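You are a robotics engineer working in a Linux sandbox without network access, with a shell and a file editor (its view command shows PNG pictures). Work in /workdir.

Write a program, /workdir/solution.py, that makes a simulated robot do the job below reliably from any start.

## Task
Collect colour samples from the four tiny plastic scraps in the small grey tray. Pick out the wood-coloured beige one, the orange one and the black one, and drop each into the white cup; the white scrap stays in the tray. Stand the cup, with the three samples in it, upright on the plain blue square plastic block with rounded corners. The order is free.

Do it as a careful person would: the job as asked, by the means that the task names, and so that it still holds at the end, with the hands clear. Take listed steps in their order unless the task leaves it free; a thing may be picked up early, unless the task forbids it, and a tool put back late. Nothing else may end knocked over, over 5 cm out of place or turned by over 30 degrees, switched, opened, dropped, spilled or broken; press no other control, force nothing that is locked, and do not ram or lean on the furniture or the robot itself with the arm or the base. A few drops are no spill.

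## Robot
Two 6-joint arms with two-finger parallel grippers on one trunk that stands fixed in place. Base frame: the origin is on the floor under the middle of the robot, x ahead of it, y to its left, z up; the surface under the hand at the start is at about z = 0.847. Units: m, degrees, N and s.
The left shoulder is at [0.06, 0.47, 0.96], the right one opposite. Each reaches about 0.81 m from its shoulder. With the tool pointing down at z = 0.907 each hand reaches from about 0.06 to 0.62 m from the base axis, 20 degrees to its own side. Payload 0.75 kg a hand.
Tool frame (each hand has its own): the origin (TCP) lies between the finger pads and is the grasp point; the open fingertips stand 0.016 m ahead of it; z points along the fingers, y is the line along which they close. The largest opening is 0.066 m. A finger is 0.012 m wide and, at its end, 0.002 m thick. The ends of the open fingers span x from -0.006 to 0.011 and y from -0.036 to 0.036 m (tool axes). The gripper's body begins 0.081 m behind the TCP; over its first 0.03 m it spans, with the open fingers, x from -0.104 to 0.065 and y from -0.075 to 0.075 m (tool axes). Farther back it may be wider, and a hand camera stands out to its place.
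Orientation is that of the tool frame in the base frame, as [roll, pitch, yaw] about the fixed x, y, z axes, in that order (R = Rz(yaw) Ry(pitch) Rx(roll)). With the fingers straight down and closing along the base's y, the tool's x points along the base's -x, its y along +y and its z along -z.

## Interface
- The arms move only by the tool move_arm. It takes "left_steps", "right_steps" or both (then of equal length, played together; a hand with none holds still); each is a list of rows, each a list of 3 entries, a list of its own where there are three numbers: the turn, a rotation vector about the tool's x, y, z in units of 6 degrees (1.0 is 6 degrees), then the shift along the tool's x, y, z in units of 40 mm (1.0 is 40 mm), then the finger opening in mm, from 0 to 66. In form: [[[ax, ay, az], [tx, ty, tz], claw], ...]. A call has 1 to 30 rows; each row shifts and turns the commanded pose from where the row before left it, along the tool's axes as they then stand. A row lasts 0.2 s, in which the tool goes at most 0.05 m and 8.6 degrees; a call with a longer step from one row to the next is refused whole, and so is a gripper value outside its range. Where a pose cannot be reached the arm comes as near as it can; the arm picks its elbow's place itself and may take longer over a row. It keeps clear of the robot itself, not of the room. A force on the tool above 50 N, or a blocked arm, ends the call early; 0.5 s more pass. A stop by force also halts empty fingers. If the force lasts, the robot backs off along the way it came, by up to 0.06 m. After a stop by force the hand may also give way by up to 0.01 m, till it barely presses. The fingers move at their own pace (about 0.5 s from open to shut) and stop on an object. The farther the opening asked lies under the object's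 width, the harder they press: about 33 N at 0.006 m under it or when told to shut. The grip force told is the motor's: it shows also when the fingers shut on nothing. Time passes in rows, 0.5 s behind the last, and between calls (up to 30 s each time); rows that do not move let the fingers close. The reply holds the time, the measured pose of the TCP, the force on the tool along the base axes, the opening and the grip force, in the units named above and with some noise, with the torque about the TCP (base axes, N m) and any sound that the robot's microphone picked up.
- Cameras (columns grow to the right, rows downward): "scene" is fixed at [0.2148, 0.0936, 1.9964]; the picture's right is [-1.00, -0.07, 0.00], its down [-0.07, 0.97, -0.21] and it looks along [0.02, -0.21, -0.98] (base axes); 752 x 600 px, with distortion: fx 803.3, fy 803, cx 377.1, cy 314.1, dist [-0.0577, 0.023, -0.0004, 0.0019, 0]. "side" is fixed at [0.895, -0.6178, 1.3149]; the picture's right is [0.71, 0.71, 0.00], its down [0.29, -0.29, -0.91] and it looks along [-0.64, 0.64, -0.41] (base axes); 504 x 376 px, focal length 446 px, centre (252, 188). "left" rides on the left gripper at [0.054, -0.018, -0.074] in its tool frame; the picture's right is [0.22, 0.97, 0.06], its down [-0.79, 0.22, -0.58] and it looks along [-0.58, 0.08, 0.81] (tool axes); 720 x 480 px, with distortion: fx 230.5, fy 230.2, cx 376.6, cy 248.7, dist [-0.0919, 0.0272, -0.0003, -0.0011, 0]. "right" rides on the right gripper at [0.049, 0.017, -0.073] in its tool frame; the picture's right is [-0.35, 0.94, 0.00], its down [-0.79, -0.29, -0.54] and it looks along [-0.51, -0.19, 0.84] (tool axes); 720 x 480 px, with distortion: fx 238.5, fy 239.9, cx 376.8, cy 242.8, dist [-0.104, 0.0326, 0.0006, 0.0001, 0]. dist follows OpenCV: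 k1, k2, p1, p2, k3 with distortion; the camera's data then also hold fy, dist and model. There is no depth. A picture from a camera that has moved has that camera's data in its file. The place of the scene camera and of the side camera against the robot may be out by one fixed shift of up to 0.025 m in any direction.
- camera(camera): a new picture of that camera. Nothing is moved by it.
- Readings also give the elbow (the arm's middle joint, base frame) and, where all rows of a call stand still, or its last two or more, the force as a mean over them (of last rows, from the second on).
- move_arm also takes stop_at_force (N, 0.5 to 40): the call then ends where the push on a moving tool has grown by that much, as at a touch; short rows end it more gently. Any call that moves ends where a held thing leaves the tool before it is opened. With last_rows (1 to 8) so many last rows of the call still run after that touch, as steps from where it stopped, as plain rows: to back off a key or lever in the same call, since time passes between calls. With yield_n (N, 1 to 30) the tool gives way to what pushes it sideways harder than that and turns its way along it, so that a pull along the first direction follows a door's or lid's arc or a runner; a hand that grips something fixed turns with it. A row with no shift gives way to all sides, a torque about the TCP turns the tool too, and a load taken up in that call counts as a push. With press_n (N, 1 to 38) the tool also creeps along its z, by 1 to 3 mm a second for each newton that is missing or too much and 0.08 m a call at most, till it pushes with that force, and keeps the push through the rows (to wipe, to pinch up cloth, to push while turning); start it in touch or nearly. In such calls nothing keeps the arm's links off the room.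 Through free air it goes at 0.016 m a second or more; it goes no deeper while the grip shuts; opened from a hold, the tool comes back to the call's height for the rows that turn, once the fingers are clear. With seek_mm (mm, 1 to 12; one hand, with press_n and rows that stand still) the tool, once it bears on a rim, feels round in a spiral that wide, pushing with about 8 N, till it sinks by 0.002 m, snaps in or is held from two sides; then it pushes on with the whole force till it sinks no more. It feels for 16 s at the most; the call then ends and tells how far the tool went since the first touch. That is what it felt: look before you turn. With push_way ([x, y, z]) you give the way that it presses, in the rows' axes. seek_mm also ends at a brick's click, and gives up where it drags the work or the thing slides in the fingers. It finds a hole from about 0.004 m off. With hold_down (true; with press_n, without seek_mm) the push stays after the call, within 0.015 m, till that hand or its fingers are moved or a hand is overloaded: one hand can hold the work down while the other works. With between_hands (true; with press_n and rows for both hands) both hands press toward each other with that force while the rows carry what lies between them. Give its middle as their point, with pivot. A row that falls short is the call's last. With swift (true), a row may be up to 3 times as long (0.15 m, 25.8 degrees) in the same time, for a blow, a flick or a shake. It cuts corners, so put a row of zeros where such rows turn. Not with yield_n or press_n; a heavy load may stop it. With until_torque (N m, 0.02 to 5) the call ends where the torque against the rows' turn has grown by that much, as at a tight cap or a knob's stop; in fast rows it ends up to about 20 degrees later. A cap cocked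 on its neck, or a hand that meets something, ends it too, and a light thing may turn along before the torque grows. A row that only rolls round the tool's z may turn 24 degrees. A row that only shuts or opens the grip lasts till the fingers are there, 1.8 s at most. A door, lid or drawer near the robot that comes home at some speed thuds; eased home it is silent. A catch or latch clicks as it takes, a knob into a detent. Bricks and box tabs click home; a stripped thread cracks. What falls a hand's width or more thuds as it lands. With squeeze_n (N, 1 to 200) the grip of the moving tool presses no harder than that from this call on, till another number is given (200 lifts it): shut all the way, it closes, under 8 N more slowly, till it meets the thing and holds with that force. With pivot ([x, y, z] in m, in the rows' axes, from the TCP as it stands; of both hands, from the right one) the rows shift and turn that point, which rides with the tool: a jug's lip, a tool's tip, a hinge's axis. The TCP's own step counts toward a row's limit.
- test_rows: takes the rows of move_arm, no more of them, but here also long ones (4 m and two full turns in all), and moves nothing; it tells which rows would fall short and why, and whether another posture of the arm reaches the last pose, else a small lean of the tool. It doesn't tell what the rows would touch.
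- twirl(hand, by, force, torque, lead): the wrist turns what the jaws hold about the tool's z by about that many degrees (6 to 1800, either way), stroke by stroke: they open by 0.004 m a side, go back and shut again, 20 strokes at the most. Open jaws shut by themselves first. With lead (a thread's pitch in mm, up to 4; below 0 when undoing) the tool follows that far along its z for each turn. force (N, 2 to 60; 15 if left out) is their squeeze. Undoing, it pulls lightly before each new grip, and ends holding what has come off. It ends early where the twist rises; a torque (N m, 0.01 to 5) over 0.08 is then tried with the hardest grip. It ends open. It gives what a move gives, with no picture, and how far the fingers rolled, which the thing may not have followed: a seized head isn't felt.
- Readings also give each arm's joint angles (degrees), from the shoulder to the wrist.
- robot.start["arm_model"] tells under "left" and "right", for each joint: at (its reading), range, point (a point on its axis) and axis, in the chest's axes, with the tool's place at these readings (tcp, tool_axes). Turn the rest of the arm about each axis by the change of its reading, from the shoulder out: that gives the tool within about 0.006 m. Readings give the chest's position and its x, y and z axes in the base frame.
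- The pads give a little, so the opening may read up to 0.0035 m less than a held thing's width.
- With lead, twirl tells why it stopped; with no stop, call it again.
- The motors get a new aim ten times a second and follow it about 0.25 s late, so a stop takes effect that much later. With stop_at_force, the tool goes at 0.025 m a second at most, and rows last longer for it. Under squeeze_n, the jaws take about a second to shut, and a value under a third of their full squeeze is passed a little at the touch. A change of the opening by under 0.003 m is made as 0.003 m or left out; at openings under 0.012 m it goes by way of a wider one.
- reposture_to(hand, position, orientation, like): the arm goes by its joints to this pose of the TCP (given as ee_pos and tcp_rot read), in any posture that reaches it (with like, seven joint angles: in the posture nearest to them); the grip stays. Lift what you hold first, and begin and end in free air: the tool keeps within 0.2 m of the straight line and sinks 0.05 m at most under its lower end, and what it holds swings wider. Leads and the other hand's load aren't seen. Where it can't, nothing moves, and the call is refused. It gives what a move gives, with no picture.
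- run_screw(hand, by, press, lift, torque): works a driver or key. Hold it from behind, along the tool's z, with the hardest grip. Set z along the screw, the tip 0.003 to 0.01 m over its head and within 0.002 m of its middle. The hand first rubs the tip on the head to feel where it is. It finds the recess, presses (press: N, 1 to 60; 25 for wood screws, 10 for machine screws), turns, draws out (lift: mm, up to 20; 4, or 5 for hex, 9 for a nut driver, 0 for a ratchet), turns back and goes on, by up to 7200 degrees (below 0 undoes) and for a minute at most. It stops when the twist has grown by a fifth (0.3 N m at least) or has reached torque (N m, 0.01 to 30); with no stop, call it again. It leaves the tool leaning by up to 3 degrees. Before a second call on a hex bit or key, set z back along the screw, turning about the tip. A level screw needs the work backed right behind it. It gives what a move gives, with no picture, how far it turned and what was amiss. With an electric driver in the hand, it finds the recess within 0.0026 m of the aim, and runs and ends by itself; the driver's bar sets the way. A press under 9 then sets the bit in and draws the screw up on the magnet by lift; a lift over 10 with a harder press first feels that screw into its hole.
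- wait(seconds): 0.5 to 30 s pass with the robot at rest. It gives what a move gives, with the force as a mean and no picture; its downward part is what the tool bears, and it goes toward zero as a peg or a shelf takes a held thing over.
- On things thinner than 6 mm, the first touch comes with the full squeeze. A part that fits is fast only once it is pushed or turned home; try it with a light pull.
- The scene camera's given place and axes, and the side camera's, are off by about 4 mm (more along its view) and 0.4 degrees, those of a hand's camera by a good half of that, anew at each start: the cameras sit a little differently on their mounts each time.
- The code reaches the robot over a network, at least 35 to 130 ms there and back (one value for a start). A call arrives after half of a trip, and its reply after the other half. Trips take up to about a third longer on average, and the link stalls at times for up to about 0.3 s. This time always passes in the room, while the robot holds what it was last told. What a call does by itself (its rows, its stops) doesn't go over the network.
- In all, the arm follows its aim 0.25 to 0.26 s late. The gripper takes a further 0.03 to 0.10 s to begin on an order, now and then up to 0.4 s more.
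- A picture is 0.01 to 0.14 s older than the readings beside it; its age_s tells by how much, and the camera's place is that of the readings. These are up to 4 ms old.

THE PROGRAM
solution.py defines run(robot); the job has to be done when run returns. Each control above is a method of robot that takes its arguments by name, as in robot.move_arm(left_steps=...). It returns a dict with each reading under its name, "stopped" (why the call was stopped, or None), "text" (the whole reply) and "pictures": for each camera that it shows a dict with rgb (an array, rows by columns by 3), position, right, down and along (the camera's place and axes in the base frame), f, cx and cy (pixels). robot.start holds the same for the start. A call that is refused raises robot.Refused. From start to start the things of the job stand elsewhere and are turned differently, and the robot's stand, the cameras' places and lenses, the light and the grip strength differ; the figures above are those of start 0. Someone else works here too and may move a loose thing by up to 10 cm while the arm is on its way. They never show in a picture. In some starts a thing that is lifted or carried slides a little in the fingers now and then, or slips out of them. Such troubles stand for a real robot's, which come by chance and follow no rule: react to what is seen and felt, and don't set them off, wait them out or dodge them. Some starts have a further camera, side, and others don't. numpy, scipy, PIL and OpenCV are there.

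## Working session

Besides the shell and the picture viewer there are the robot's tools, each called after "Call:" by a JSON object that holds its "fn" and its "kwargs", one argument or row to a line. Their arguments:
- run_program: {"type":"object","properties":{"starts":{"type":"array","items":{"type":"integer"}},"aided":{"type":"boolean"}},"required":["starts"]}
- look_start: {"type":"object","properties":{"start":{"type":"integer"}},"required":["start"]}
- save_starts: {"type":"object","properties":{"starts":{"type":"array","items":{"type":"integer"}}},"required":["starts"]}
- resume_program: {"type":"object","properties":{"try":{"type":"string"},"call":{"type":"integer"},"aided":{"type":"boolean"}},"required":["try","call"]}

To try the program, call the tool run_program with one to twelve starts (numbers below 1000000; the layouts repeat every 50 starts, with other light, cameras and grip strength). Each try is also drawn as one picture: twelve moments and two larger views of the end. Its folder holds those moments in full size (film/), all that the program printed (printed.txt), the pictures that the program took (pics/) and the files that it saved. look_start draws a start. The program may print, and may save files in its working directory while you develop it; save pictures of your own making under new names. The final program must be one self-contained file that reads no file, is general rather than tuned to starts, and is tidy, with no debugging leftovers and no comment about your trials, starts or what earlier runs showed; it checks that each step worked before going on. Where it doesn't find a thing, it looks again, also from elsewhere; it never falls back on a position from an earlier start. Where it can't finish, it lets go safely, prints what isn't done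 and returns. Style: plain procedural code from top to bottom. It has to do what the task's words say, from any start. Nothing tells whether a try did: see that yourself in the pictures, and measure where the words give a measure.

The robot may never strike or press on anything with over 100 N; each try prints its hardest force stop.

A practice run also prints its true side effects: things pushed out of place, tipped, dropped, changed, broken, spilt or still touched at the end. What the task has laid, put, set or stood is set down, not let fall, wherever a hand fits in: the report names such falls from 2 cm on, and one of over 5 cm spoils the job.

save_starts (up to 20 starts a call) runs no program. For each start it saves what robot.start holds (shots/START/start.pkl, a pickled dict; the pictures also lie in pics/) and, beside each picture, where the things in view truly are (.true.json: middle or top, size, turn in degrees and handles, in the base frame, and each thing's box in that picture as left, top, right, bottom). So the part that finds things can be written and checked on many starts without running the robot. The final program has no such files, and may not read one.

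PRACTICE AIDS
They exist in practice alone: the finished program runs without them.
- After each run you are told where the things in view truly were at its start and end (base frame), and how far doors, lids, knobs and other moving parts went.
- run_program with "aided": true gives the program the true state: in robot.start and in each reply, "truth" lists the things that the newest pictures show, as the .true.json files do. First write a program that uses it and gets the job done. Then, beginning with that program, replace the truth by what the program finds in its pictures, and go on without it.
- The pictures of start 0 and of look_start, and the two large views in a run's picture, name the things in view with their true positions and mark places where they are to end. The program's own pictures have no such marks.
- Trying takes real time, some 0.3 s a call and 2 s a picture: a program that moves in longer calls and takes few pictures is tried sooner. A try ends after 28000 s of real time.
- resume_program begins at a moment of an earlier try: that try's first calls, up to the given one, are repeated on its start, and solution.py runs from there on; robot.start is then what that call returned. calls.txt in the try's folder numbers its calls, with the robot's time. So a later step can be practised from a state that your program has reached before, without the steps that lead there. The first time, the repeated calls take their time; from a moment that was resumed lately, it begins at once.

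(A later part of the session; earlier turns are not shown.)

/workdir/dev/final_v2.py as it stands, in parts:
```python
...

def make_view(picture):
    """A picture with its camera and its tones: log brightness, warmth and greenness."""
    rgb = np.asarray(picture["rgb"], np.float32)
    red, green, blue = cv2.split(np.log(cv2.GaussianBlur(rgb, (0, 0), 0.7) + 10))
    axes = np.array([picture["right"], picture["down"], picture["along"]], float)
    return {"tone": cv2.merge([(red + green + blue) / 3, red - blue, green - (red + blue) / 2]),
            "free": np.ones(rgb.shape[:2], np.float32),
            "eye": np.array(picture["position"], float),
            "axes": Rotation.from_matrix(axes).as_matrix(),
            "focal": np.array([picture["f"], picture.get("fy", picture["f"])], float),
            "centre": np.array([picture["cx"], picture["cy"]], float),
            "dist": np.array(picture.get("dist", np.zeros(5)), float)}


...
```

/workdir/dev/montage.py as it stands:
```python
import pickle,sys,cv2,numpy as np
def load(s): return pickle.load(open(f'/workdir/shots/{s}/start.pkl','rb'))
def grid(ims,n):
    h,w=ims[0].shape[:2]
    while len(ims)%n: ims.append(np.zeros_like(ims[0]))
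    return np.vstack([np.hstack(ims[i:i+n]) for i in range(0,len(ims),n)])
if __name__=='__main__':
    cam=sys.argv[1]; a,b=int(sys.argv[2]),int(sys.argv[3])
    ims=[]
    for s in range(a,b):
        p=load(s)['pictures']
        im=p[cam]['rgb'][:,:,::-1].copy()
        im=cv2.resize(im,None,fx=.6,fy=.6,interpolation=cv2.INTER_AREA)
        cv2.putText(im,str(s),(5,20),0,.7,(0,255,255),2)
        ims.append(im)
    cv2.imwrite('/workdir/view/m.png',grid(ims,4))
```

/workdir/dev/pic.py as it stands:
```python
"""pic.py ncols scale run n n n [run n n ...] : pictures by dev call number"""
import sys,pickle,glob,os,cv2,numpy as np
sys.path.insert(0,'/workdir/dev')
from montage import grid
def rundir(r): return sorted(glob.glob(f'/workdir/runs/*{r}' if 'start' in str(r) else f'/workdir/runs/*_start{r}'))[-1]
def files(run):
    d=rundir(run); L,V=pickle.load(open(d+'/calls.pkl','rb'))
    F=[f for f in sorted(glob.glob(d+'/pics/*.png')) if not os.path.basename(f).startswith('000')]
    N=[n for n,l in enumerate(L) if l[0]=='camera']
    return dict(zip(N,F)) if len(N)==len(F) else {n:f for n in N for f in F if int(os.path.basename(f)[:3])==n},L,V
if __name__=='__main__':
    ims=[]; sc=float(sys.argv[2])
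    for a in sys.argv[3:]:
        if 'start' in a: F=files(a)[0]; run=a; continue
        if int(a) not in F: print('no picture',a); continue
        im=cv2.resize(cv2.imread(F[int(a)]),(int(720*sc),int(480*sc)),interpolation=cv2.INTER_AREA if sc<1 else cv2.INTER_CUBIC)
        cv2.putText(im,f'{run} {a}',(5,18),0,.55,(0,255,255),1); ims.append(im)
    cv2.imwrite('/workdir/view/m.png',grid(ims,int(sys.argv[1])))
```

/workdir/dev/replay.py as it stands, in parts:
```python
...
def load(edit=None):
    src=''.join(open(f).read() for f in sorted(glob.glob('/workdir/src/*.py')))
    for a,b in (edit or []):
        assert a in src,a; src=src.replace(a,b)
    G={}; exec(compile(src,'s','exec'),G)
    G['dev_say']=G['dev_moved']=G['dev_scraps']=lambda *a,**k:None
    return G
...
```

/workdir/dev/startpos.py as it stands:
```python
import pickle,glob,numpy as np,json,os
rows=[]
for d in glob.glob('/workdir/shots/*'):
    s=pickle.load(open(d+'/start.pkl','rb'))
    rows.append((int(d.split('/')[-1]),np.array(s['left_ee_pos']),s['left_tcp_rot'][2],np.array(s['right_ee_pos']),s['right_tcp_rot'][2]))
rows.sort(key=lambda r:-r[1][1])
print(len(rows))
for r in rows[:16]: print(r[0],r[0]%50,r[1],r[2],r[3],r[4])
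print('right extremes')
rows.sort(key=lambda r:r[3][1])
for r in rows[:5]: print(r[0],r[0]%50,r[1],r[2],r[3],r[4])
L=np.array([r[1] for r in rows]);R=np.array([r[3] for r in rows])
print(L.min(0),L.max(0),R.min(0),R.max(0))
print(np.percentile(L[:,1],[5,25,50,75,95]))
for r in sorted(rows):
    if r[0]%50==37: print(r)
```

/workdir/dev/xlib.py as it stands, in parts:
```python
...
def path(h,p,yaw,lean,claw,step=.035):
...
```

View /workdir/runs/046_start1037/pics/000_left.png

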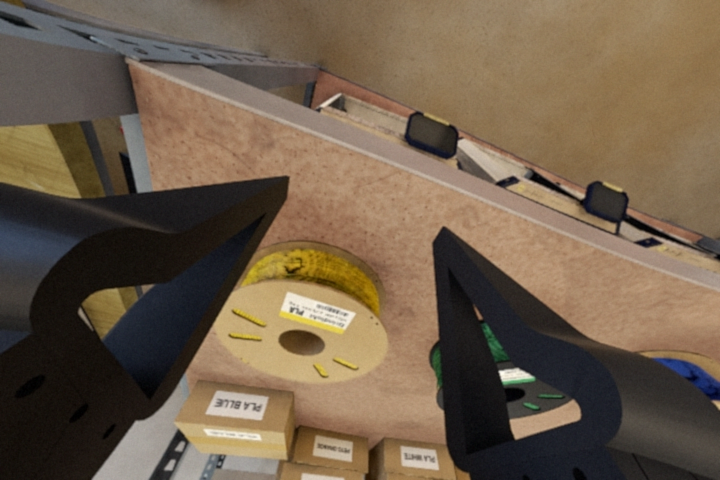

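```bash
cd /workdir && cat dev/build.py && sed -n 1,200p dev/hooks.py && cat dev/x_reach.py | head -30
```

```text
import glob,sys,re
src=''.join(open(f).read() for f in sorted(glob.glob('/workdir/src/*.py')))
if 'final' in sys.argv: src=''.join(l for l in src.splitlines(True) if not l.rstrip().endswith('#DEV'))
else:
    for f in sys.argv[1:]: src+=open(f).read()
    src+=open('/workdir/dev/hooks.py').read()
compile(src,'s','exec'); open('/workdir/solution.py','w').write(src); print(len(src.splitlines()),'lines')
import dis,builtins,types
code=compile(src,'s','exec'); G={}; exec(code,G); used=set()
def walk(c):
    for i in dis.get_instructions(c):
        if i.opname in('LOAD_GLOBAL','LOAD_NAME'):
            used.add(i.argval)
            if i.argval not in G and not hasattr(builtins,i.argval): print('UNDEFINED',i.argval,'in',c.co_name)
    for k in c.co_consts:
        if isinstance(k,types.CodeType): walk(k)
walk(code); print('unused:',[k for k in G if k not in used and k not in('run','__builtins__','__doc__')])


# ---- development hooks
import pickle, time, inspect, traceback, io
np.set_printoptions(precision=1, suppress=True, linewidth=220)
DEV = {"log": [], "out": io.StringIO(), "n": 0, "views": []}
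def dev_say(*a): print(*a, file=DEV["out"])
def dev_moved(job, arm, reply):
    who = [f.function for f in inspect.stack(0)[2:5]]
    h = arm["name"]
    dev_say("%3d t%.0f %s %s" % (DEV["n"], reply["t"], h[0], "<".join(who)), np.round(true_pose(job, arm) * [1e3, 1e3, 1e3, 57.3, 57.3, 57.3] - [0, 0, 1e3 * job["mean"][0], 0, 0, 0]).astype(int).tolist(),
            "lag", (read_pose(arm) - arm["aim"])[:3] * 1e3, "F", np.round(reply[h + "_contact_force"]).astype(int).tolist(), "w%.1f g%.0f" % (arm["width"] * 1e3, reply[h + "_gripper_force"]), reply["stopped"] or "",
            *[l for l in reply["text"].split("\n") if not l.startswith(("t:", "left", "right", "chest"))])
def dev_located(job, view, kind, fits, best):
    t = thing_from(job, kind, best["mean"])
    dev_say("%3d   %s sees %s %d/%d score %.2f" % (DEV["n"], view["name"], kind, [f is best for f in fits].index(True), len(fits), best["score"]), "m%.2f v%.2f c%.0f" % tuple(best["dbg"][:3]), t["foot"] * 1e3, "%.0f" % np.degrees(t["yaw"]), t["size"] * 1e3, "err", best["mean"][SLOTS[view["name"]]] * [1e3, 1e3, 1e3, 57, 57, 57])
def dev_scraps(job, view, found, kind="tray"):
    dev_say("%3d   scraps" % DEV["n"], " ".join("%s a%.0f (%.1f %.1f)" % (c[:3], f["area"], *(f["at"][:2] * 1e3)) for c, f in found.items()))
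    v = corrected(view, job["mean"])
    DEV["views"].append(dict(n=DEV["n"], view={k: v[k] for k in v if k not in ("tone", "free")}, free=np.packbits(v["free"] > 0.5), thing=known(job, kind)))
class DevRobot:
    def __init__(s, r): s.r = r; s.start = r.start; s.Refused = r.Refused; s.keep("start", {}, r.start)
    def keep(s, name, kw, r):
        DEV["log"].append((name, kw, dict(r, pictures={c: dict(p, rgb=None) for c, p in r.get("pictures", {}).items()})))
    def __getattr__(s, name):
        def call(**kw):
            r = getattr(s.r, name)(**kw); DEV["n"] += 1; s.keep(name, kw, r); return r
        return call
plain_run = run
def run(robot):
    try: plain_run(DevRobot(robot))
    except Exception: print(traceback.format_exc()[-600:]); dev_say(traceback.format_exc())
    finally:
        pickle.dump((DEV["log"], DEV["views"]), open("calls.pkl", "wb")); open("dev.txt", "w").write(DEV["out"].getvalue())


# ---- force the left arm to pick, and let it find out late that the cup is too far
real_plan_pick = plan_pick
def plan_pick(job, arm, scrap, others):
    plan = real_plan_pick(job, arm, scrap, others)
    plan["cost"] += 100 * (arm["name"] == "right")
    return plan
real_reaches_cup = reaches_cup
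LIE = [1]
def reaches_cup(job, arm):
    if LIE[0]:
        LIE[0] = 0
        return True
    return real_reaches_cup(job, arm)
```

```bash
cd /workdir && python3 dev/build.py
```

```text
1473 lines
unused: ['time']
```

Call:
{"fn": "run_program", "kwargs": {
  "starts": [1037,1045],
  "aided": true
}}

```text
start 1037: the program ran to its end; ended at 9 s after 15 calls; force stops 5, the hardest at 55 N; side effects: none; picture: runs/048_start1037/film.png
truly, at the start (base frame, m): purge scrap middle [0.476, 0.124, 0.85], turned 93.0 degrees; desiccant cup middle [0.534, -0.037, 0.878], turned 77.0 degrees; purge scrap middle [0.433, 0.157, 0.85], turned 124.0 degrees; purge scrap middle [0.45, 0.102, 0.85], turned -167.0 degrees; weighing riser top [0.489, -0.178, 0.869], turned 68.0 degrees; filament spool middle [0.528, 0.72, 0.984], turned -95.0 degrees; weighing riser middle [0.489, -0.178, 0.855], turned 72.0 degrees; scrap tray middle [0.453, 0.115, 0.861], turned -98.0 degrees; filament spool middle [0.559, 1.025, 0.984], turned -54.0 degrees; printed bracket middle [0.627, -0.059, 0.862], turned -2.0 degrees; printed gear middle [0.567, 0.076, 0.849], turned -56.0 degrees
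truly, at the end (base frame, m): purge scrap middle [0.476, 0.124, 0.85], turned 93.0 degrees; desiccant cup middle [0.534, -0.037, 0.878], turned 77.0 degrees; purge scrap middle [0.433, 0.157, 0.85], turned 124.0 degrees; purge scrap middle [0.45, 0.102, 0.85], turned -167.0 degrees; weighing riser top [0.489, -0.178, 0.869], turned 68.0 degrees; weighing riser middle [0.489, -0.178, 0.855], turned 72.0 degrees; filament spool middle [0.528, 0.72, 0.984], turned -95.0 degrees; scrap tray middle [0.453, 0.115, 0.861], turned -98.0 degrees; printed bracket middle [0.627, -0.059, 0.862], turned -2.0 degrees; printed gear middle [0.567, 0.076, 0.849], turned -56.0 degrees
Setback: the left arm was stopped: stopped in row 9 (left hand): the force on the tool passed its limit at 50 N (the readings are from after the stop); the commanded pose is now the measured one
Setback: the left arm was stopped: stopped in row 4 (left hand): the force on the tool passed its limit at 55 N (the readings are from after the stop); the commanded pose is now the measured one
Setback: the left arm was stopped: stopped in row 4 (left hand): the force on the tool passed its limit at 51 N (the readings are from after the stop); the commanded pose is now the measured one
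Setback: the left arm was stopped: stopped in row 4 (left hand): the force on the tool passed its limit at 50 N (the readings are from after the stop); the commanded pose is now the measured one
Setback: the left arm was stopped: stopped in row 4 (left hand): the force on the tool passed its limit at 50 N (the readings are from after the stop); the commanded pose is now the measured one
Not done: the beige scrap is not seen in the cup; the black scrap is not seen in the cup; the orange scrap is not seen in the cup; the white scrap is not seen in the tray; the cup does not stand on the block; the hands are not clear

start 1045: the program ran to its end; ended at 147 s after 78 calls; force stops 0; side effects: none; picture: runs/048_start1045/film.png
truly, at the start (base frame, m): purge scrap middle [0.328, 0.275, 0.866], turned 28.0 degrees; desiccant cup middle [0.357, 0.017, 0.896], turned 27.0 degrees; purge scrap middle [0.354, 0.292, 0.866], turned 97.0 degrees; purge scrap middle [0.338, 0.336, 0.866], turned -170.0 degrees; weighing riser top [0.45, -0.169, 0.887], turned 149.0 degrees; scrap tray middle [0.347, 0.3, 0.878], turned -79.0 degrees; purge scrap middle [0.365, 0.26, 0.866], turned -79.0 degrees; printed gear middle [0.52, 0.259, 0.864], turned -67.0 degrees; printer nine screen middle [0.641, 0.244, 1.313], turned to -0.0 degrees (shut -12.0, open 25.0); sanding block middle [0.567, -0.418, 0.871], turned -34.0 degrees; printed clip middle [0.572, -0.519, 0.864], turned 97.0 degrees; printed gear middle [0.605, 0.119, 0.864], turned -34.0 degrees; nail brush middle [0.566, -0.278, 0.873], turned -128.0 degrees; printed bracket middle [0.595, 0.021, 0.877], turned -21.0 degrees; job card middle [0.578, -0.651, 0.866], turned -83.0 degrees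; weighing riser middle [0.45, -0.169, 0.871], turned 153.0 degrees
truly, at the end (base frame, m): purge scrap middle [0.328, 0.275, 0.866], turned 28.0 degrees; desiccant cup middle [0.357, 0.017, 0.896], turned 27.0 degrees; purge scrap middle [0.354, 0.292, 0.866], turned 97.0 degrees; purge scrap middle [0.338, 0.336, 0.866], turned -170.0 degrees; weighing riser top [0.45, -0.169, 0.887], turned 149.0 degrees; scrap tray middle [0.347, 0.3, 0.878], turned -79.0 degrees; purge scrap middle [0.365, 0.26, 0.866], turned -79.0 degrees; weighing riser middle [0.45, -0.169, 0.871], turned 153.0 degrees
truly, parts that move: printer nine screen turns from -12 (shut) to 25 (open) degrees: -0 at the start, -0 to -0 on the way, -0 at the end; printer nine bed slides from -220 (shut) to 24 (open) mm: -120 at the start, -120 to -120 on the way, -120 at the end; dryer heat dial turns from -50 (shut) to 50 (open) degrees: -50 at the start, -50 to -50 on the way, -50 at the end
Setback: the tray is not to be seen standing anywhere
Setback: the tray is not to be seen standing anywhere
Not done: the beige scrap is not seen in the cup; the black scrap is not seen in the cup; the orange scrap is not seen in the cup; the white scrap is not seen in the tray; the cup does not stand on the block
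```

```bash
cd /workdir && cut -c1-200 runs/048_start1037/dev.txt; echo; head -14 runs/048_start1045/dev.txt | cut -c1-200
python3 - <<'EOF'
import pickle
L,V=pickle.load(open('/workdir/runs/048_start1037/calls.pkl','rb'))
for n,l in enumerate(L):
    if l[0]!='camera': print(n,l[0],len(l[1].get('left_steps',[])),l[2]['left_ee_pos'],l[2]['left_tcp_rot'],l[2]['left_joint angles'],l[2]['left_torque'],l[2]['left_elbow'])
print(L[0][2]['arm_model']['left'])
EOF
python3 dev/pic.py 2 0.8 048_start1037 2 5
```

```text
  1 t3 l go_through<park<park_arms [232, 581, 223, -11, 0, 1] lag [0. 0. 0.] F [-8, -3, -10] w20.2 g0 stopped in row 9 (left hand): the force on the tool passed its limit at 50 N (the readings are fro
SETBACK the left arm was stopped: stopped in row 9 (left hand): the force on the tool passed its limit at 50 N (the readings are from after the stop); the commanded pose is now the measured one
  4 t4 l go_through<park<park_arms [220, 567, 222, -2, -1, 2] lag [0. 0. 0.] F [-9, 1, -8] w20.2 g0 stopped in row 4 (left hand): the force on the tool passed its limit at 55 N (the readings are from 
SETBACK the left arm was stopped: stopped in row 4 (left hand): the force on the tool passed its limit at 55 N (the readings are from after the stop); the commanded pose is now the measured one
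  7 t6 l go_through<park<park_arms [214, 559, 221, 4, -1, 3] lag [0. 0. 0.] F [-11, 0, -10] w20.2 g0 stopped in row 4 (left hand): the force on the tool passed its limit at 51 N (the readings are from
SETBACK the left arm was stopped: stopped in row 4 (left hand): the force on the tool passed its limit at 51 N (the readings are from after the stop); the commanded pose is now the measured one
 10 t8 l go_through<park<park_arms [209, 552, 220, 9, -1, 4] lag [0. 0. 0.] F [-9, -2, -9] w20.2 g0 stopped in row 4 (left hand): the force on the tool passed its limit at 50 N (the readings are from 
SETBACK the left arm was stopped: stopped in row 4 (left hand): the force on the tool passed its limit at 50 N (the readings are from after the stop); the commanded pose is now the measured one
 13 t9 l go_through<park<park_arms [196, 541, 220, 15, -2, 5] lag [0. 0. 0.] F [-9, -3, -9] w20.2 g0 stopped in row 4 (left hand): the force on the tool passed its limit at 50 N (the readings are from
SETBACK the left arm was stopped: stopped in row 4 (left hand): the force on the tool passed its limit at 50 N (the readings are from after the stop); the commanded pose is now the measured one

  1 t4 l go_through<park<park_arms [81, 219, 217, -85, 1, 1] lag [ 0.9 -0.8 -3.2] F [2, -13, 8] w20.1 g0 
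  2 t7 r go_through<park<park_arms [83, -226, 214, 85, 1, -1] lag [ 2.5 -6.  -5.9] F [0, -12, -7] w20.5 g0 
  3   scene sees block 0/2 score 0.75 m0.75 v1.00 c0 [329.9 300.4 849.6] 11 [54.1 54.1 29.5] err [ 0. -0.  1.  0.  0.  0.]
  3   scene sees cup 0/2 score 1.00 m1.00 v1.00 c3 [351.5   0.6 851.7] 0 [41.6 41.6 81.1] err [ 0.  -0.  -4.1  0.   0.   0. ]
  3   scene sees tray 0/2 score 0.37 m0.37 v1.00 c1 [ 549.7 -323.4  850.6] -61 [68.2 42.9 44.7] err [-0.   0.  -1.6 -0.   0.   0. ]
  4   scene sees tray 0/2 score 0.34 m0.34 v1.00 c1 [ 462.5 -186.4  852.2] -29 [68.4 47.4 45.5] err [ 0.  -0.  -5.4  0.   0.   0. ]
  5 t12 l go_through<travel<look_towards [376, 34, 192, -55, 6, -8] lag [-0.6  1.8  2.3] F [-17, 24, -13] w20.1 g0 
  6   left sees tray 0/2 score 0.16 m0.16 v1.00 c2 [373.4 -18.5 847.3] 84 [68.3 41.9 44.5] err [ 0.   0.   1.7 -0.3 -0.4 -0. ]
  7 t16 l go_through<park<park_arms [83, 216, 215, -85, 1, 0] lag [ 3.2 -4.4 -3.8] F [2, -13, 5] w20.1 g0 
  8   scene sees tray 0/2 score 0.38 m0.38 v1.00 c1 [ 549.5 -321.6  850.9] -62 [68.7 43.1 44.8] err [-0.   0.  -2.1 -0.   0.   0. ]
  9 t19 l go_through<travel<look_towards [354, 93, 191, -52, 0, 0] lag [-1.2  1.3  1. ] F [-15, 18, -12] w20.1 g0 
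 10   left sees tray 0/2 score 0.00 m0.19 v1.00 c1 [502.4 196.1 853.3] -50 [72.9 43.9 45.2] err [-0.  -0.  -0.7 -0.1 -0.   0. ]
 11 t23 l go_through<park<park_arms [81, 216, 215, -85, 1, 0] lag [ 0.7 -3.9 -3.1] F [2, -12, 5] w20.1 g0 
 12   scene sees tray 0/2 score 0.38 m0.38 v1.00 c2 [ 548.1 -325.5  850.3] -61 [67.9 41.5 44.8] err [-0.   0.  -0.9 -0.   0.   0. ]
0 start 0 [0.3141, 0.7296, 1.0965] [179.9, 0.3, -179.7] [-45.7, 1.0, 0.0, 81.8, 0.1, 97.0, -45.5] [-0.01, 0.03, -0.02] [0.105, 0.5159, 1.2591]
1 move_arm 20 [0.235, 0.5799, 1.089] [178.7, -0.7, 168.8] [-30.8, -28.8, 0.0, 111.7, -1.4, 96.8, -42.2] [-0.39, 0.3, 0.27] [-0.0189, 0.4229, 1.2519]
4 move_arm 15 [0.2235, 0.5665, 1.0876] [177.7, -0.9, 177.9] [-28.0, -32.0, 0.0, 114.1, -2.5, 97.6, -30.5] [-0.65, 0.18, 0.43] [-0.036, 0.419, 1.246]
7 move_arm 14 [0.2173, 0.5587, 1.0865] [176.8, -1.0, -175.9] [-25.7, -33.8, 0.0, 115.4, -3.4, 98.1, -22.2] [-0.61, 0.04, 0.43] [-0.0459, 0.4191, 1.2419]
10 move_arm 14 [0.2126, 0.5518, 1.0859] [176.2, -0.6, -171.4] [-23.8, -35.3, 0.0, 116.5, -3.9, 98.4, -15.8] [-0.4, 0.06, 0.25] [-0.054, 0.42, 1.239]
13 move_arm 15 [0.2002, 0.5406, 1.0855] [174.4, -0.9, -164.9] [-19.5, -38.0, 0.0, 118.2, -5.7, 100.4, -5.5] [-0.1, 0.35, 0.12] [-0.0701, 0.4242, 1.2329]
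{'at': [-45.7, 1.01, 0.0, 81.8, 0.11, 96.98, -45.46], 'range': [[-175.0, 175.0], [-104.0, 70.0], [0.0, 0.0], [2.0, 178.0], [-175.0, 175.0], [-105.0, 126.0], [-175.0, 175.0]], 'point': [[0.06, 0.47, -0.0481], [0.06, 0.47, 0.0], [0.06, 0.47, 0.0], [0.1053, 0.5164, 0.2989], [0.2439, 0.6584, 0.3239], [0.3132, 0.7294, 0.3365], [0.3136, 0.7296, 0.2317]], 'axis': [[0.0, 0.0, -1.0], [-0.7157, 0.6984, 0.0], [0.0, 0.0, 0.0], [-0.7157, 0.6984, 0.0], [-0.6929, -0.7101, -0.1252], [-0.7155, 0.6986, -0.0018], [-0.0038, -0.0013, 1.0]], 'slides': [False, False, False, False, False, False, False], 'tcp': [0.314, 0.7297, 0.1367], 'tool_axes': [[-1.0, -0.0047, -0.0046], [-0.0047, 1.0, 0.0013], [0.0046, 0.0013, -1.0]]}
```

View /workdir/view/m.png

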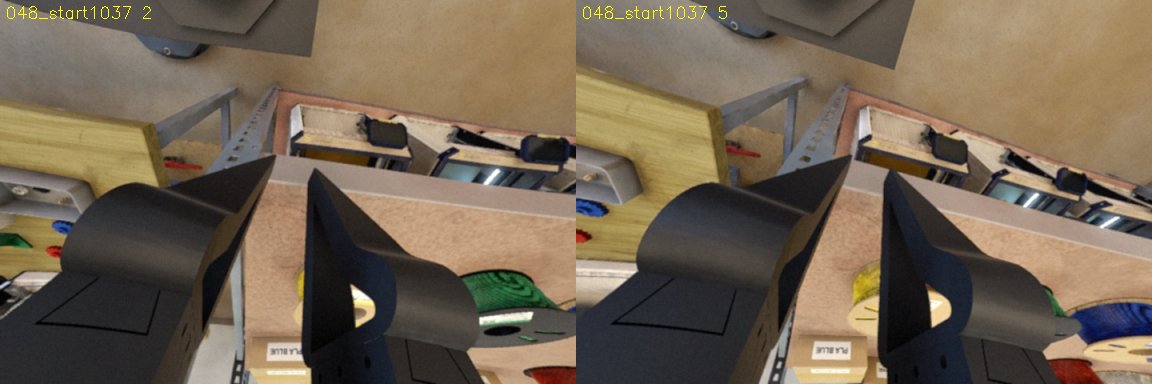

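Call:
{"fn": "save_starts", "kwargs": {
  "starts": [2000,2001,2002,2003,2004,2005,2006,2007,2008,2009,2010,2011,2012,2013,2014,2015,2016,2017,2018,2019]
}}

```text
shots/2000: start.pkl, pics/000_scene.true.json, pics/000_right.true.json, pics/000_left.true.json, pics/000_side.true.json
shots/2001: start.pkl, pics/000_scene.true.json, pics/000_right.true.json, pics/000_left.true.json, pics/000_side.true.json
shots/2002: start.pkl, pics/000_scene.true.json, pics/000_right.true.json, pics/000_left.true.json, pics/000_side.true.json
shots/2003: start.pkl, pics/000_scene.true.json, pics/000_right.true.json, pics/000_left.true.json, pics/000_side.true.json
shots/2004: start.pkl, pics/000_scene.true.json, pics/000_right.true.json, pics/000_left.true.json, pics/000_side.true.json
shots/2005: start.pkl, pics/000_scene.true.json, pics/000_right.true.json, pics/000_left.true.json, pics/000_side.true.json
shots/2006: start.pkl, pics/000_scene.true.json, pics/000_right.true.json, pics/000_left.true.json, pics/000_side.true.json
shots/2007: start.pkl, pics/000_scene.true.json, pics/000_right.true.json, pics/000_left.true.json, pics/000_side.true.json
shots/2008: start.pkl, pics/000_scene.true.json, pics/000_right.true.json, pics/000_left.true.json, pics/000_side.true.json
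shots/2009: start.pkl, pics/000_scene.true.json, pics/000_right.true.json, pics/000_left.true.json, pics/000_side.true.json
shots/2010: start.pkl, pics/000_scene.true.json, pics/000_right.true.json, pics/000_left.true.json, pics/000_side.true.json
shots/2011: start.pkl, pics/000_scene.true.json, pics/000_right.true.json, pics/000_left.true.json, pics/000_side.true.json
shots/2012: start.pkl, pics/000_scene.true.json, pics/000_right.true.json, pics/000_left.true.json, pics/000_side.true.json
shots/2013: start.pkl, pics/000_scene.true.json, pics/000_right.true.json, pics/000_left.true.json, pics/000_side.true.json
shots/2014: start.pkl, pics/000_scene.true.json, pics/000_right.true.json, pics/000_left.true.json, pics/000_side.true.json
shots/2015: start.pkl, pics/000_scene.true.json, pics/000_right.true.json, pics/000_left.true.json, pics/000_side.true.json
shots/2016: start.pkl, pics/000_scene.true.json, pics/000_right.true.json, pics/000_left.true.json, pics/000_side.true.json
shots/2017: start.pkl, pics/000_scene.true.json, pics/000_right.true.json, pics/000_left.true.json, pics/000_side.true.json
shots/2018: start.pkl, pics/000_scene.true.json, pics/000_right.true.json, pics/000_left.true.json, pics/000_side.true.json
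shots/2019: start.pkl, pics/000_scene.true.json, pics/000_right.true.json, pics/000_left.true.json, pics/000_side.true.json
```

Call:
{"fn": "save_starts", "kwargs": {
  "starts": [2020,2021,2022,2023,2024,2025,2026,2027,2028,2029,2030,2031,2032,2033,2034,2035,2036,2037,2038,2039]
}}

```text
shots/2020: start.pkl, pics/000_scene.true.json, pics/000_right.true.json, pics/000_left.true.json, pics/000_side.true.json
shots/2021: start.pkl, pics/000_scene.true.json, pics/000_right.true.json, pics/000_left.true.json, pics/000_side.true.json
shots/2022: start.pkl, pics/000_scene.true.json, pics/000_right.true.json, pics/000_left.true.json, pics/000_side.true.json
shots/2023: start.pkl, pics/000_scene.true.json, pics/000_right.true.json, pics/000_left.true.json, pics/000_side.true.json
shots/2024: start.pkl, pics/000_scene.true.json, pics/000_right.true.json, pics/000_left.true.json, pics/000_side.true.json
shots/2025: start.pkl, pics/000_scene.true.json, pics/000_right.true.json, pics/000_left.true.json, pics/000_side.true.json
shots/2026: start.pkl, pics/000_scene.true.json, pics/000_right.true.json, pics/000_left.true.json, pics/000_side.true.json
shots/2027: start.pkl, pics/000_scene.true.json, pics/000_right.true.json, pics/000_left.true.json, pics/000_side.true.json
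shots/2028: start.pkl, pics/000_scene.true.json, pics/000_right.true.json, pics/000_left.true.json, pics/000_side.true.json
shots/2029: start.pkl, pics/000_scene.true.json, pics/000_right.true.json, pics/000_left.true.json, pics/000_side.true.json
shots/2030: start.pkl, pics/000_scene.true.json, pics/000_right.true.json, pics/000_left.true.json, pics/000_side.true.json
shots/2031: start.pkl, pics/000_scene.true.json, pics/000_right.true.json, pics/000_left.true.json, pics/000_side.true.json
shots/2032: start.pkl, pics/000_scene.true.json, pics/000_right.true.json, pics/000_left.true.json, pics/000_side.true.json
shots/2033: start.pkl, pics/000_scene.true.json, pics/000_right.true.json, pics/000_left.true.json, pics/000_side.true.json
shots/2034: start.pkl, pics/000_scene.true.json, pics/000_right.true.json, pics/000_left.true.json, pics/000_side.true.json
shots/2035: start.pkl, pics/000_scene.true.json, pics/000_right.true.json, pics/000_left.true.json, pics/000_side.true.json
shots/2036: start.pkl, pics/000_scene.true.json, pics/000_right.true.json, pics/000_left.true.json, pics/000_side.true.json
shots/2037: start.pkl, pics/000_scene.true.json, pics/000_right.true.json, pics/000_left.true.json, pics/000_side.true.json
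shots/2038: start.pkl, pics/000_scene.true.json, pics/000_right.true.json, pics/000_left.true.json, pics/000_side.true.json
shots/2039: start.pkl, pics/000_scene.true.json, pics/000_right.true.json, pics/000_left.true.json, pics/000_side.true.json
```

Call:
{"fn": "save_starts", "kwargs": {
  "starts": [2040,2041,2042,2043,2044,2045,2046,2047,2048,2049,2076,2126,2176,2095,2145,2195,2078,2128,2093,2096]
}}

```text
shots/2040: start.pkl, pics/000_scene.true.json, pics/000_right.true.json, pics/000_left.true.json, pics/000_side.true.json
shots/2041: start.pkl, pics/000_scene.true.json, pics/000_right.true.json, pics/000_left.true.json, pics/000_side.true.json
shots/2042: start.pkl, pics/000_scene.true.json, pics/000_right.true.json, pics/000_left.true.json, pics/000_side.true.json
shots/2043: start.pkl, pics/000_scene.true.json, pics/000_right.true.json, pics/000_left.true.json, pics/000_side.true.json
shots/2044: start.pkl, pics/000_scene.true.json, pics/000_right.true.json, pics/000_left.true.json, pics/000_side.true.json
shots/2045: start.pkl, pics/000_scene.true.json, pics/000_right.true.json, pics/000_left.true.json, pics/000_side.true.json
shots/2046: start.pkl, pics/000_scene.true.json, pics/000_right.true.json, pics/000_left.true.json, pics/000_side.true.json
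shots/2047: start.pkl, pics/000_scene.true.json, pics/000_right.true.json, pics/000_left.true.json, pics/000_side.true.json
shots/2048: start.pkl, pics/000_scene.true.json, pics/000_right.true.json, pics/000_left.true.json, pics/000_side.true.json
shots/2049: start.pkl, pics/000_scene.true.json, pics/000_right.true.json, pics/000_left.true.json, pics/000_side.true.json
shots/2076: start.pkl, pics/000_scene.true.json, pics/000_right.true.json, pics/000_left.true.json, pics/000_side.true.json
shots/2126: start.pkl, pics/000_scene.true.json, pics/000_right.true.json, pics/000_left.true.json, pics/000_side.true.json
shots/2176: start.pkl, pics/000_scene.true.json, pics/000_right.true.json, pics/000_left.true.json, pics/000_side.true.json
shots/2095: start.pkl, pics/000_scene.true.json, pics/000_right.true.json, pics/000_left.true.json, pics/000_side.true.json
shots/2145: start.pkl, pics/000_scene.true.json, pics/000_right.true.json, pics/000_left.true.json, pics/000_side.true.json
shots/2195: start.pkl, pics/000_scene.true.json, pics/000_right.true.json, pics/000_left.true.json, pics/000_side.true.json
shots/2078: start.pkl, pics/000_scene.true.json, pics/000_right.true.json, pics/000_left.true.json, pics/000_side.true.json
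shots/2128: start.pkl, pics/000_scene.true.json, pics/000_right.true.json, pics/000_left.true.json, pics/000_side.true.json
shots/2093: start.pkl, pics/000_scene.true.json, pics/000_right.true.json, pics/000_left.true.json, pics/000_side.true.json
shots/2096: start.pkl, pics/000_scene.true.json, pics/000_right.true.json, pics/000_left.true.json, pics/000_side.true.json
```

```bash
cd /workdir && sed -n 1,110p src/i_plan.py
```

```text
# ---------------------------------------------------------------- choosing poses

PINCH_DEPTH = 0.022     # of the fingertips below the rim of the cup
BODY = np.array([[x, y, -0.081] for x in np.linspace(-0.104, 0.065, 7) for y in np.linspace(-0.075, 0.075, 7)
                 if abs(x) < 0.05 or abs(y) < 0.06])


def finger_points(opening):
    back = np.r_[0, 0.008, np.arange(0.016, 0.07, 0.005)]
    return np.vstack([finger_edge(back, side, opening, a, b) for side in (-1, 1) for a in (0, 1) for b in (0, 1)])


def clearance(thing, points, inside=False):
    """The least gap between each set of points and a thing, which they are outside or inside of."""
    points = to_thing(thing, points)
    beside = room_inside(thing, points) if inside else edge_distance(thing, points)
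    return np.maximum(beside, points[..., 2] - thing["size"][2]).min(-1)


def shortfall(gap, wanted):
    return np.maximum(wanted - gap, 0) * 1000


def awkwardness(job, arm, poses):
    """A cost for poses at the end of a joint's range, or with the gripper's body near anything."""
    body = on_hand(poses, BODY)
    gap = np.minimum(clearance(known(job, "cup"), body), body[..., 2].min(-1) - job["mean"][0] - 0.045)
    twist = np.abs(poses[:, 3] - heading(arm, poses[0]))
    spare = -overreach(arm, poses + read_pose(arm) - true_pose(job, arm))
    return (shortfall(gap, 0.015) + 3 * shortfall(spare, 0) + 0.15 * shortfall(spare, 0.015)
            + 0.3 * twist + shortfall(-twist, -2.6))


def best_choice(job, cost, low, high):
    """The values between two bounds that cost least, by a random search that closes in."""
    low, high = np.array(low, float), np.array(high, float)
    trials = job["random"].uniform(low, high, (1500, len(low)))
    for spread, keep in ((0.12, 40), (0.07, 25), (0.04, 10), (0.02, 5), (0.01, 3)):
        best = trials[np.argsort(cost(trials))[:keep]]
        near = best[np.arange(400) % keep] + job["random"].normal(0, spread, (400, len(low))) * (high - low)
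        trials = np.vstack([best, np.clip(near, low, high)])
    costs = cost(trials)
    return trials[costs.argmin()], costs.min()


def leaning_poses(place, values):
    """Poses from yaw, pitch, roll and a shift from a place along and across the hand."""
    yaw, pitch, roll, along, across = values.T[:5, :, None]
    ahead, aside = np.hstack([np.cos(yaw), np.sin(yaw)]), np.hstack([-np.sin(yaw), np.cos(yaw)])
    return np.hstack([raised(place[:2] + along * ahead + across * aside, place[2]), yaw,
                      pitch * ahead + roll * aside])


def plan_look(job, arm, points, aside):
    """A pose from which the hand's camera looks straight down on some points, past the fingers."""
    centre, camera, now = points.mean(0), arm["camera"], true_pose(job, arm)

    def poses_of(values):
        return moved_by(leaning_poses(np.r_[centre[:2], travel_height(job) - 0.01], values), values[:, 5:] * UP)

    def cost(values):
        poses = poses_of(values)
        seen = (points - poses[:, None, :3]) @ axes_of(poses) + TIP
        pixels, sight = project(camera, seen), seen - camera["eye"]
        margin = np.minimum(pixels, 2 * camera["centre"] - pixels).min((1, 2))
        past_fingers = (sight[..., 0] / np.maximum(sight[..., 2], 0.01)).min(1) + 0.45
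        eye = on_hand(poses, camera["eye"][None])[:, 0] - centre - [0, aside, 0]
        return (np.clip(25 - margin, 0, 200) / 5 + np.clip(-30 * past_fingers, 0, 30) + 30 * eye[:, 2]
                + 60 * (eye[:, :2] ** 2).sum(1) / eye[:, 2] ** 2 + 4 * (values[:, 1:3] ** 2).sum(1)
                + 0.3 * np.abs(values[:, 0] - now[3]) + awkwardness(job, arm, poses))

    ahead = heading(arm, centre)
    values, total = best_choice(job, cost, [ahead - 2.6, -0.8, -0.6, -0.1, -0.1, 0],
                                [ahead + 2.6, 0.8, 0.6, 0.1, 0.1, 0.06])
    dev_say("  look", arm["name"], values * [57, 57, 57, 1e3, 1e3, 1e3], round(total, 1))  #DEV
    return {"arm": arm, "hover": poses_of(values[None])[0], "cost": total / 4}


def plan_pick(job, arm, scrap, others):
    """The pose and opening with which an arm best gets its fingers round a scrap, and their cost."""
    tray, place, shut = known(job, "tray"), scrap - UP * SCRAP_HEIGHT / 2, finger_points(0.001)
    in_tray = edge_distance(tray, to_thing(tray, scrap)) < 0
    leeway = 0.006 if in_tray else 0.010

    def poses_of(values):
        poses = leaning_poses(place, values)
        rise = np.abs(values[:, 2]) * values[:, 5] / 2 + np.abs(values[:, 1]) * 0.003 + 0.0005
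        return moved_by(poses, np.column_stack([0.003 * poses[:, 4:], rise]))

    def cost(values):
        yaw, pitch, roll, along, across, opening = values.T
        poses = poses_of(values)
        fingers = on_hand(poses, shut + np.sign(shut) * [0, 0.5, 0] * opening[:, None, None])
        room = np.min([clearance(tray, fingers, in_tray), clearance(known(job, "cup"), fingers) - 0.004,
                       clearance(known(job, "block"), fingers + UP * 0.005)], 0)
        total = shortfall(room, 0.005) ** 2 * 0.3
        for other in others:
            gap = np.maximum(np.linalg.norm(fingers[..., :2] - other[:2], axis=-1) - SCRAP_RADIUS,
                             fingers[..., 2] - other[2] - SCRAP_HEIGHT / 2).min(-1)
            total += shortfall(gap, 0.004) ** 2 * 0.25
        play = opening / 2 * np.cos(roll) - SCRAP_RADIUS - np.abs(across) - 0.003 * np.abs(roll)
        total += 18 * np.maximum(1 - play / leeway, 0) ** 2 + 12 * pitch ** 2 + 90 * roll ** 2 + (along / 0.0016) ** 2
        return total + np.maximum(awkwardness(job, arm, poses), awkwardness(job, arm, drawn_back(poses, 0.04)))

    ahead = heading(arm, place)
    values, total = best_choice(job, cost, [ahead - 2.6, -0.7, -0.35, -0.005, -0.004, 0.02],
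                                [ahead + 2.6, 0.7, 0.35, 0.005, 0.004, 0.019 + 2 * leeway])
    dev_say("  plan", arm["name"], values * [57, 57, 57, 1e3, 1e3, 1e3], round(total, 1))  #DEV
```

```bash
cd /workdir && python3 dev/startpos.py | sed -n '1,12p;18,24p' | cut -c1-110; python3 - <<'EOF'
import sys,cv2,glob,pickle,numpy as np
sys.path.insert(0,'/workdir/dev')
from montage import grid
G={}; exec(open('/workdir/dev/final_v2.py').read(),G)
ims=[]
for d in sorted(glob.glob('/workdir/shots/*'),key=lambda d:int(d.split('/')[-1])):
    s=pickle.load(open(d+'/start.pkl','rb'))
    if s['left_ee_pos'][1]<0.5: continue
    p=s['pictures']['left']; v=G['make_view'](p)
    xs=np.arange(0.6,0.15,-0.001); ys=np.arange(0.85,0.4,-0.001)
    g=np.stack(np.meshgrid(xs,ys,indexing='ij'),-1)
    im=G['sample'](np.ascontiguousarray(p['rgb'][...,::-1]),G['project'](v,G['raised'](g,0.95))).copy()
    for x in (0.2,0.3,0.4,0.5): cv2.line(im,(0,int((0.6-x)*1e3)),(450,int((0.6-x)*1e3)),(0,255,0),1); cv2.putText(im,str(x),(2,int((0.6-x)*1e3)),0,.45,(0,255,255),1)
    for y in (0.5,0.6,0.7,0.8): cv2.line(im,(int((0.85-y)*1e3),0),(int((0.85-y)*1e3),450),(0,255,0),1); cv2.putText(im,str(y),(int((0.85-y)*1e3),445),0,.45,(0,255,255),1)
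    cv2.putText(im,d.split('/')[-1],(5,18),0,.6,(0,255,255),2); ims.append(cv2.resize(im,None,fx=.75,fy=.75,interpolation=cv2.INTER_AREA))
cv2.imwrite('/workdir/view/m.png',grid(ims,4))
EOF
```

```text
138
87 37 [0.3133 0.7304 1.0967] -179.7 [ 0.2674 -0.1131  1.1221] 179.9
2037 37 [0.314  0.7297 1.097 ] -179.7 [ 0.2725 -0.1003  1.1003] 179.9
1037 37 [0.3141 0.7296 1.0965] -179.7 [ 0.265  -0.1195  1.1009] 180.0
387 37 [0.3124 0.727  1.0917] 180.0 [ 0.2787 -0.0809  1.1209] -179.9
2126 26 [0.2484 0.6611 1.1027] 180.0 [ 0.2653 -0.1184  1.1051] -179.8
26 26 [0.2487 0.6611 1.103 ] 180.0 [ 0.2803 -0.0765  1.1042] -180.0
2019 19 [0.3964 0.4707 1.1078] -180.0 [ 0.3193 -0.2707  1.1113] 180.0
2048 48 [0.3001 0.4706 1.1577] 179.9 [ 0.2926 -0.4144  1.1704] -179.9
10 10 [0.3961 0.4706 1.0998] 179.9 [ 0.3186 -0.2712  1.1041] 180.0
2022 22 [0.3966 0.4706 1.1033] 179.9 [ 0.3414 -0.2862  1.1086] -179.9
69 19 [0.3967 0.4705 1.1075] 179.9 [ 0.3621 -0.3476  1.1114] 180.0
right extremes
27 27 [0.3546 0.4101 1.1233] -180.0 [ 0.3002 -0.4704  1.1572] -179.9
127 27 [0.3265 0.4363 1.1232] 180.0 [ 0.3003 -0.4703  1.1571] -179.9
77 27 [0.3458 0.3613 1.1232] 180.0 [ 0.3001 -0.4703  1.1572] -179.9
2027 27 [0.3832 0.3542 1.1228] 179.9 [ 0.3002 -0.4703  1.1573] -179.9
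2034 34 [0.2531 0.37   1.1988] 180.0 [ 0.2995 -0.4701  1.1574] -179.9
[0.1266 0.0389 0.9187] [0.3967 0.7304 1.1988] [ 0.2564 -0.4704  1.0963] [ 0.3749 -0.0361  1.1792]
```

View /workdir/view/m.png

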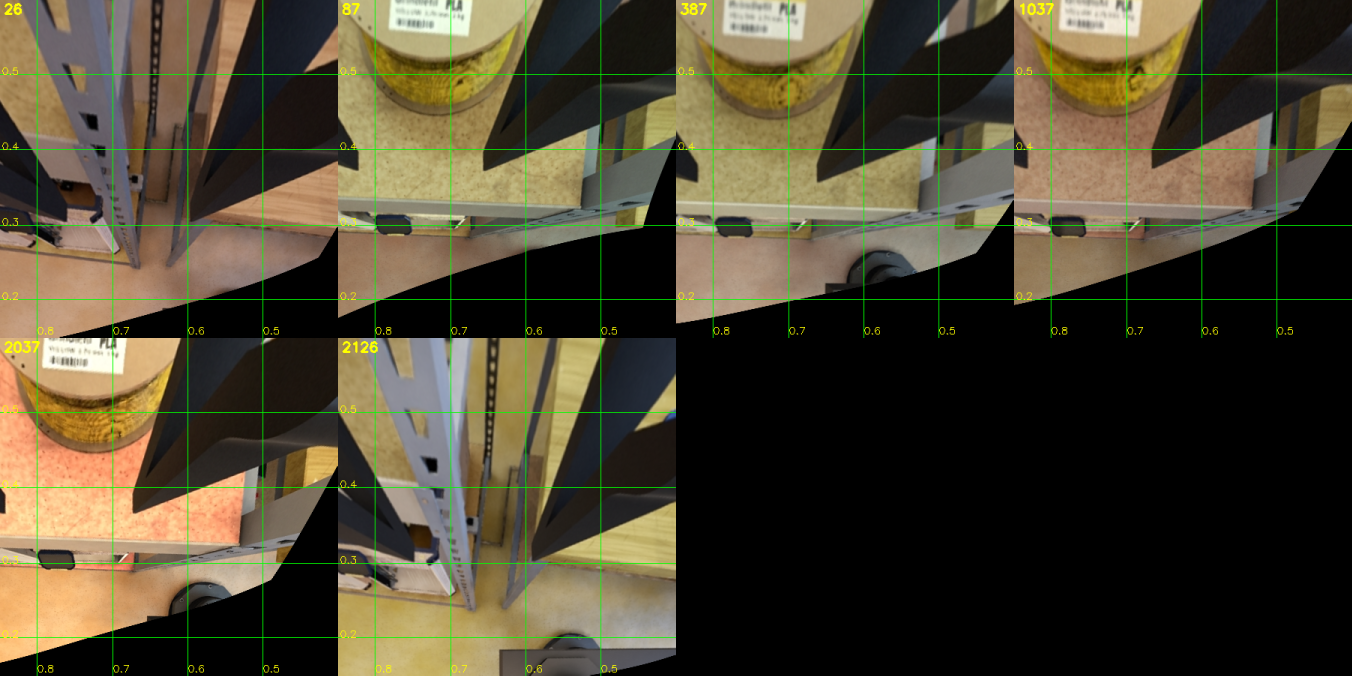

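```bash
cd /workdir && python3 - <<'EOF'
import sys,cv2,glob,pickle,numpy as np,json
sys.path.insert(0,'/workdir/dev')
from montage import grid
ims=[]
for d in sorted(glob.glob('/workdir/shots/*'),key=lambda d:int(d.split('/')[-1])):
    s=pickle.load(open(d+'/start.pkl','rb'))
    for h in ('left','right'):
        p=s[h+'_ee_pos']; r=s[h+'_tcp_rot']
        if p[2]<1.085 or p[0]<0.24 or abs(abs(r[2])-180)>3 or abs(r[1])>3 or abs(abs(r[0])-180)>3:
            print(d,h,p,r,s[h+'_joint angles'],s[h+'_elbow'],s[h+'_contact_force'])
            for c in ('scene','side','left'):
                if c in s['pictures']: ims.append(cv2.resize(s['pictures'][c]['rgb'][...,::-1],(480,340)))
if ims: cv2.imwrite('/workdir/view/m.png',grid(ims,3))
# hand cameras' start places in all runs
seen=set()
for f in sorted(glob.glob('/workdir/runs/*/pics/000_left.json')):
    st=f.split('start')[1].split('/')[0]
    if st in seen: continue
    seen.add(st)
    j=json.load(open(f)); p=j['position']
    if p[1]>0.52 or p[2]<1.15 or p[0]<0.19: print(st,p)
print(len(seen))
EOF
```

```text
/workdir/shots/2128 left [0.1266, 0.3532, 0.9187] [120.8, -26.8, -164.8] [60.0, 12.0, 0.0, 128.3, 0.3, 102.5, 59.6] [0.12, 0.3661, 1.241] [1.8, -6.7, -1.1]
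26 [0.203, 0.648, 1.1776]
1028 [0.1168, 0.2801, 0.9724]
1037 [0.2579, 0.7201, 1.1685]
155
```

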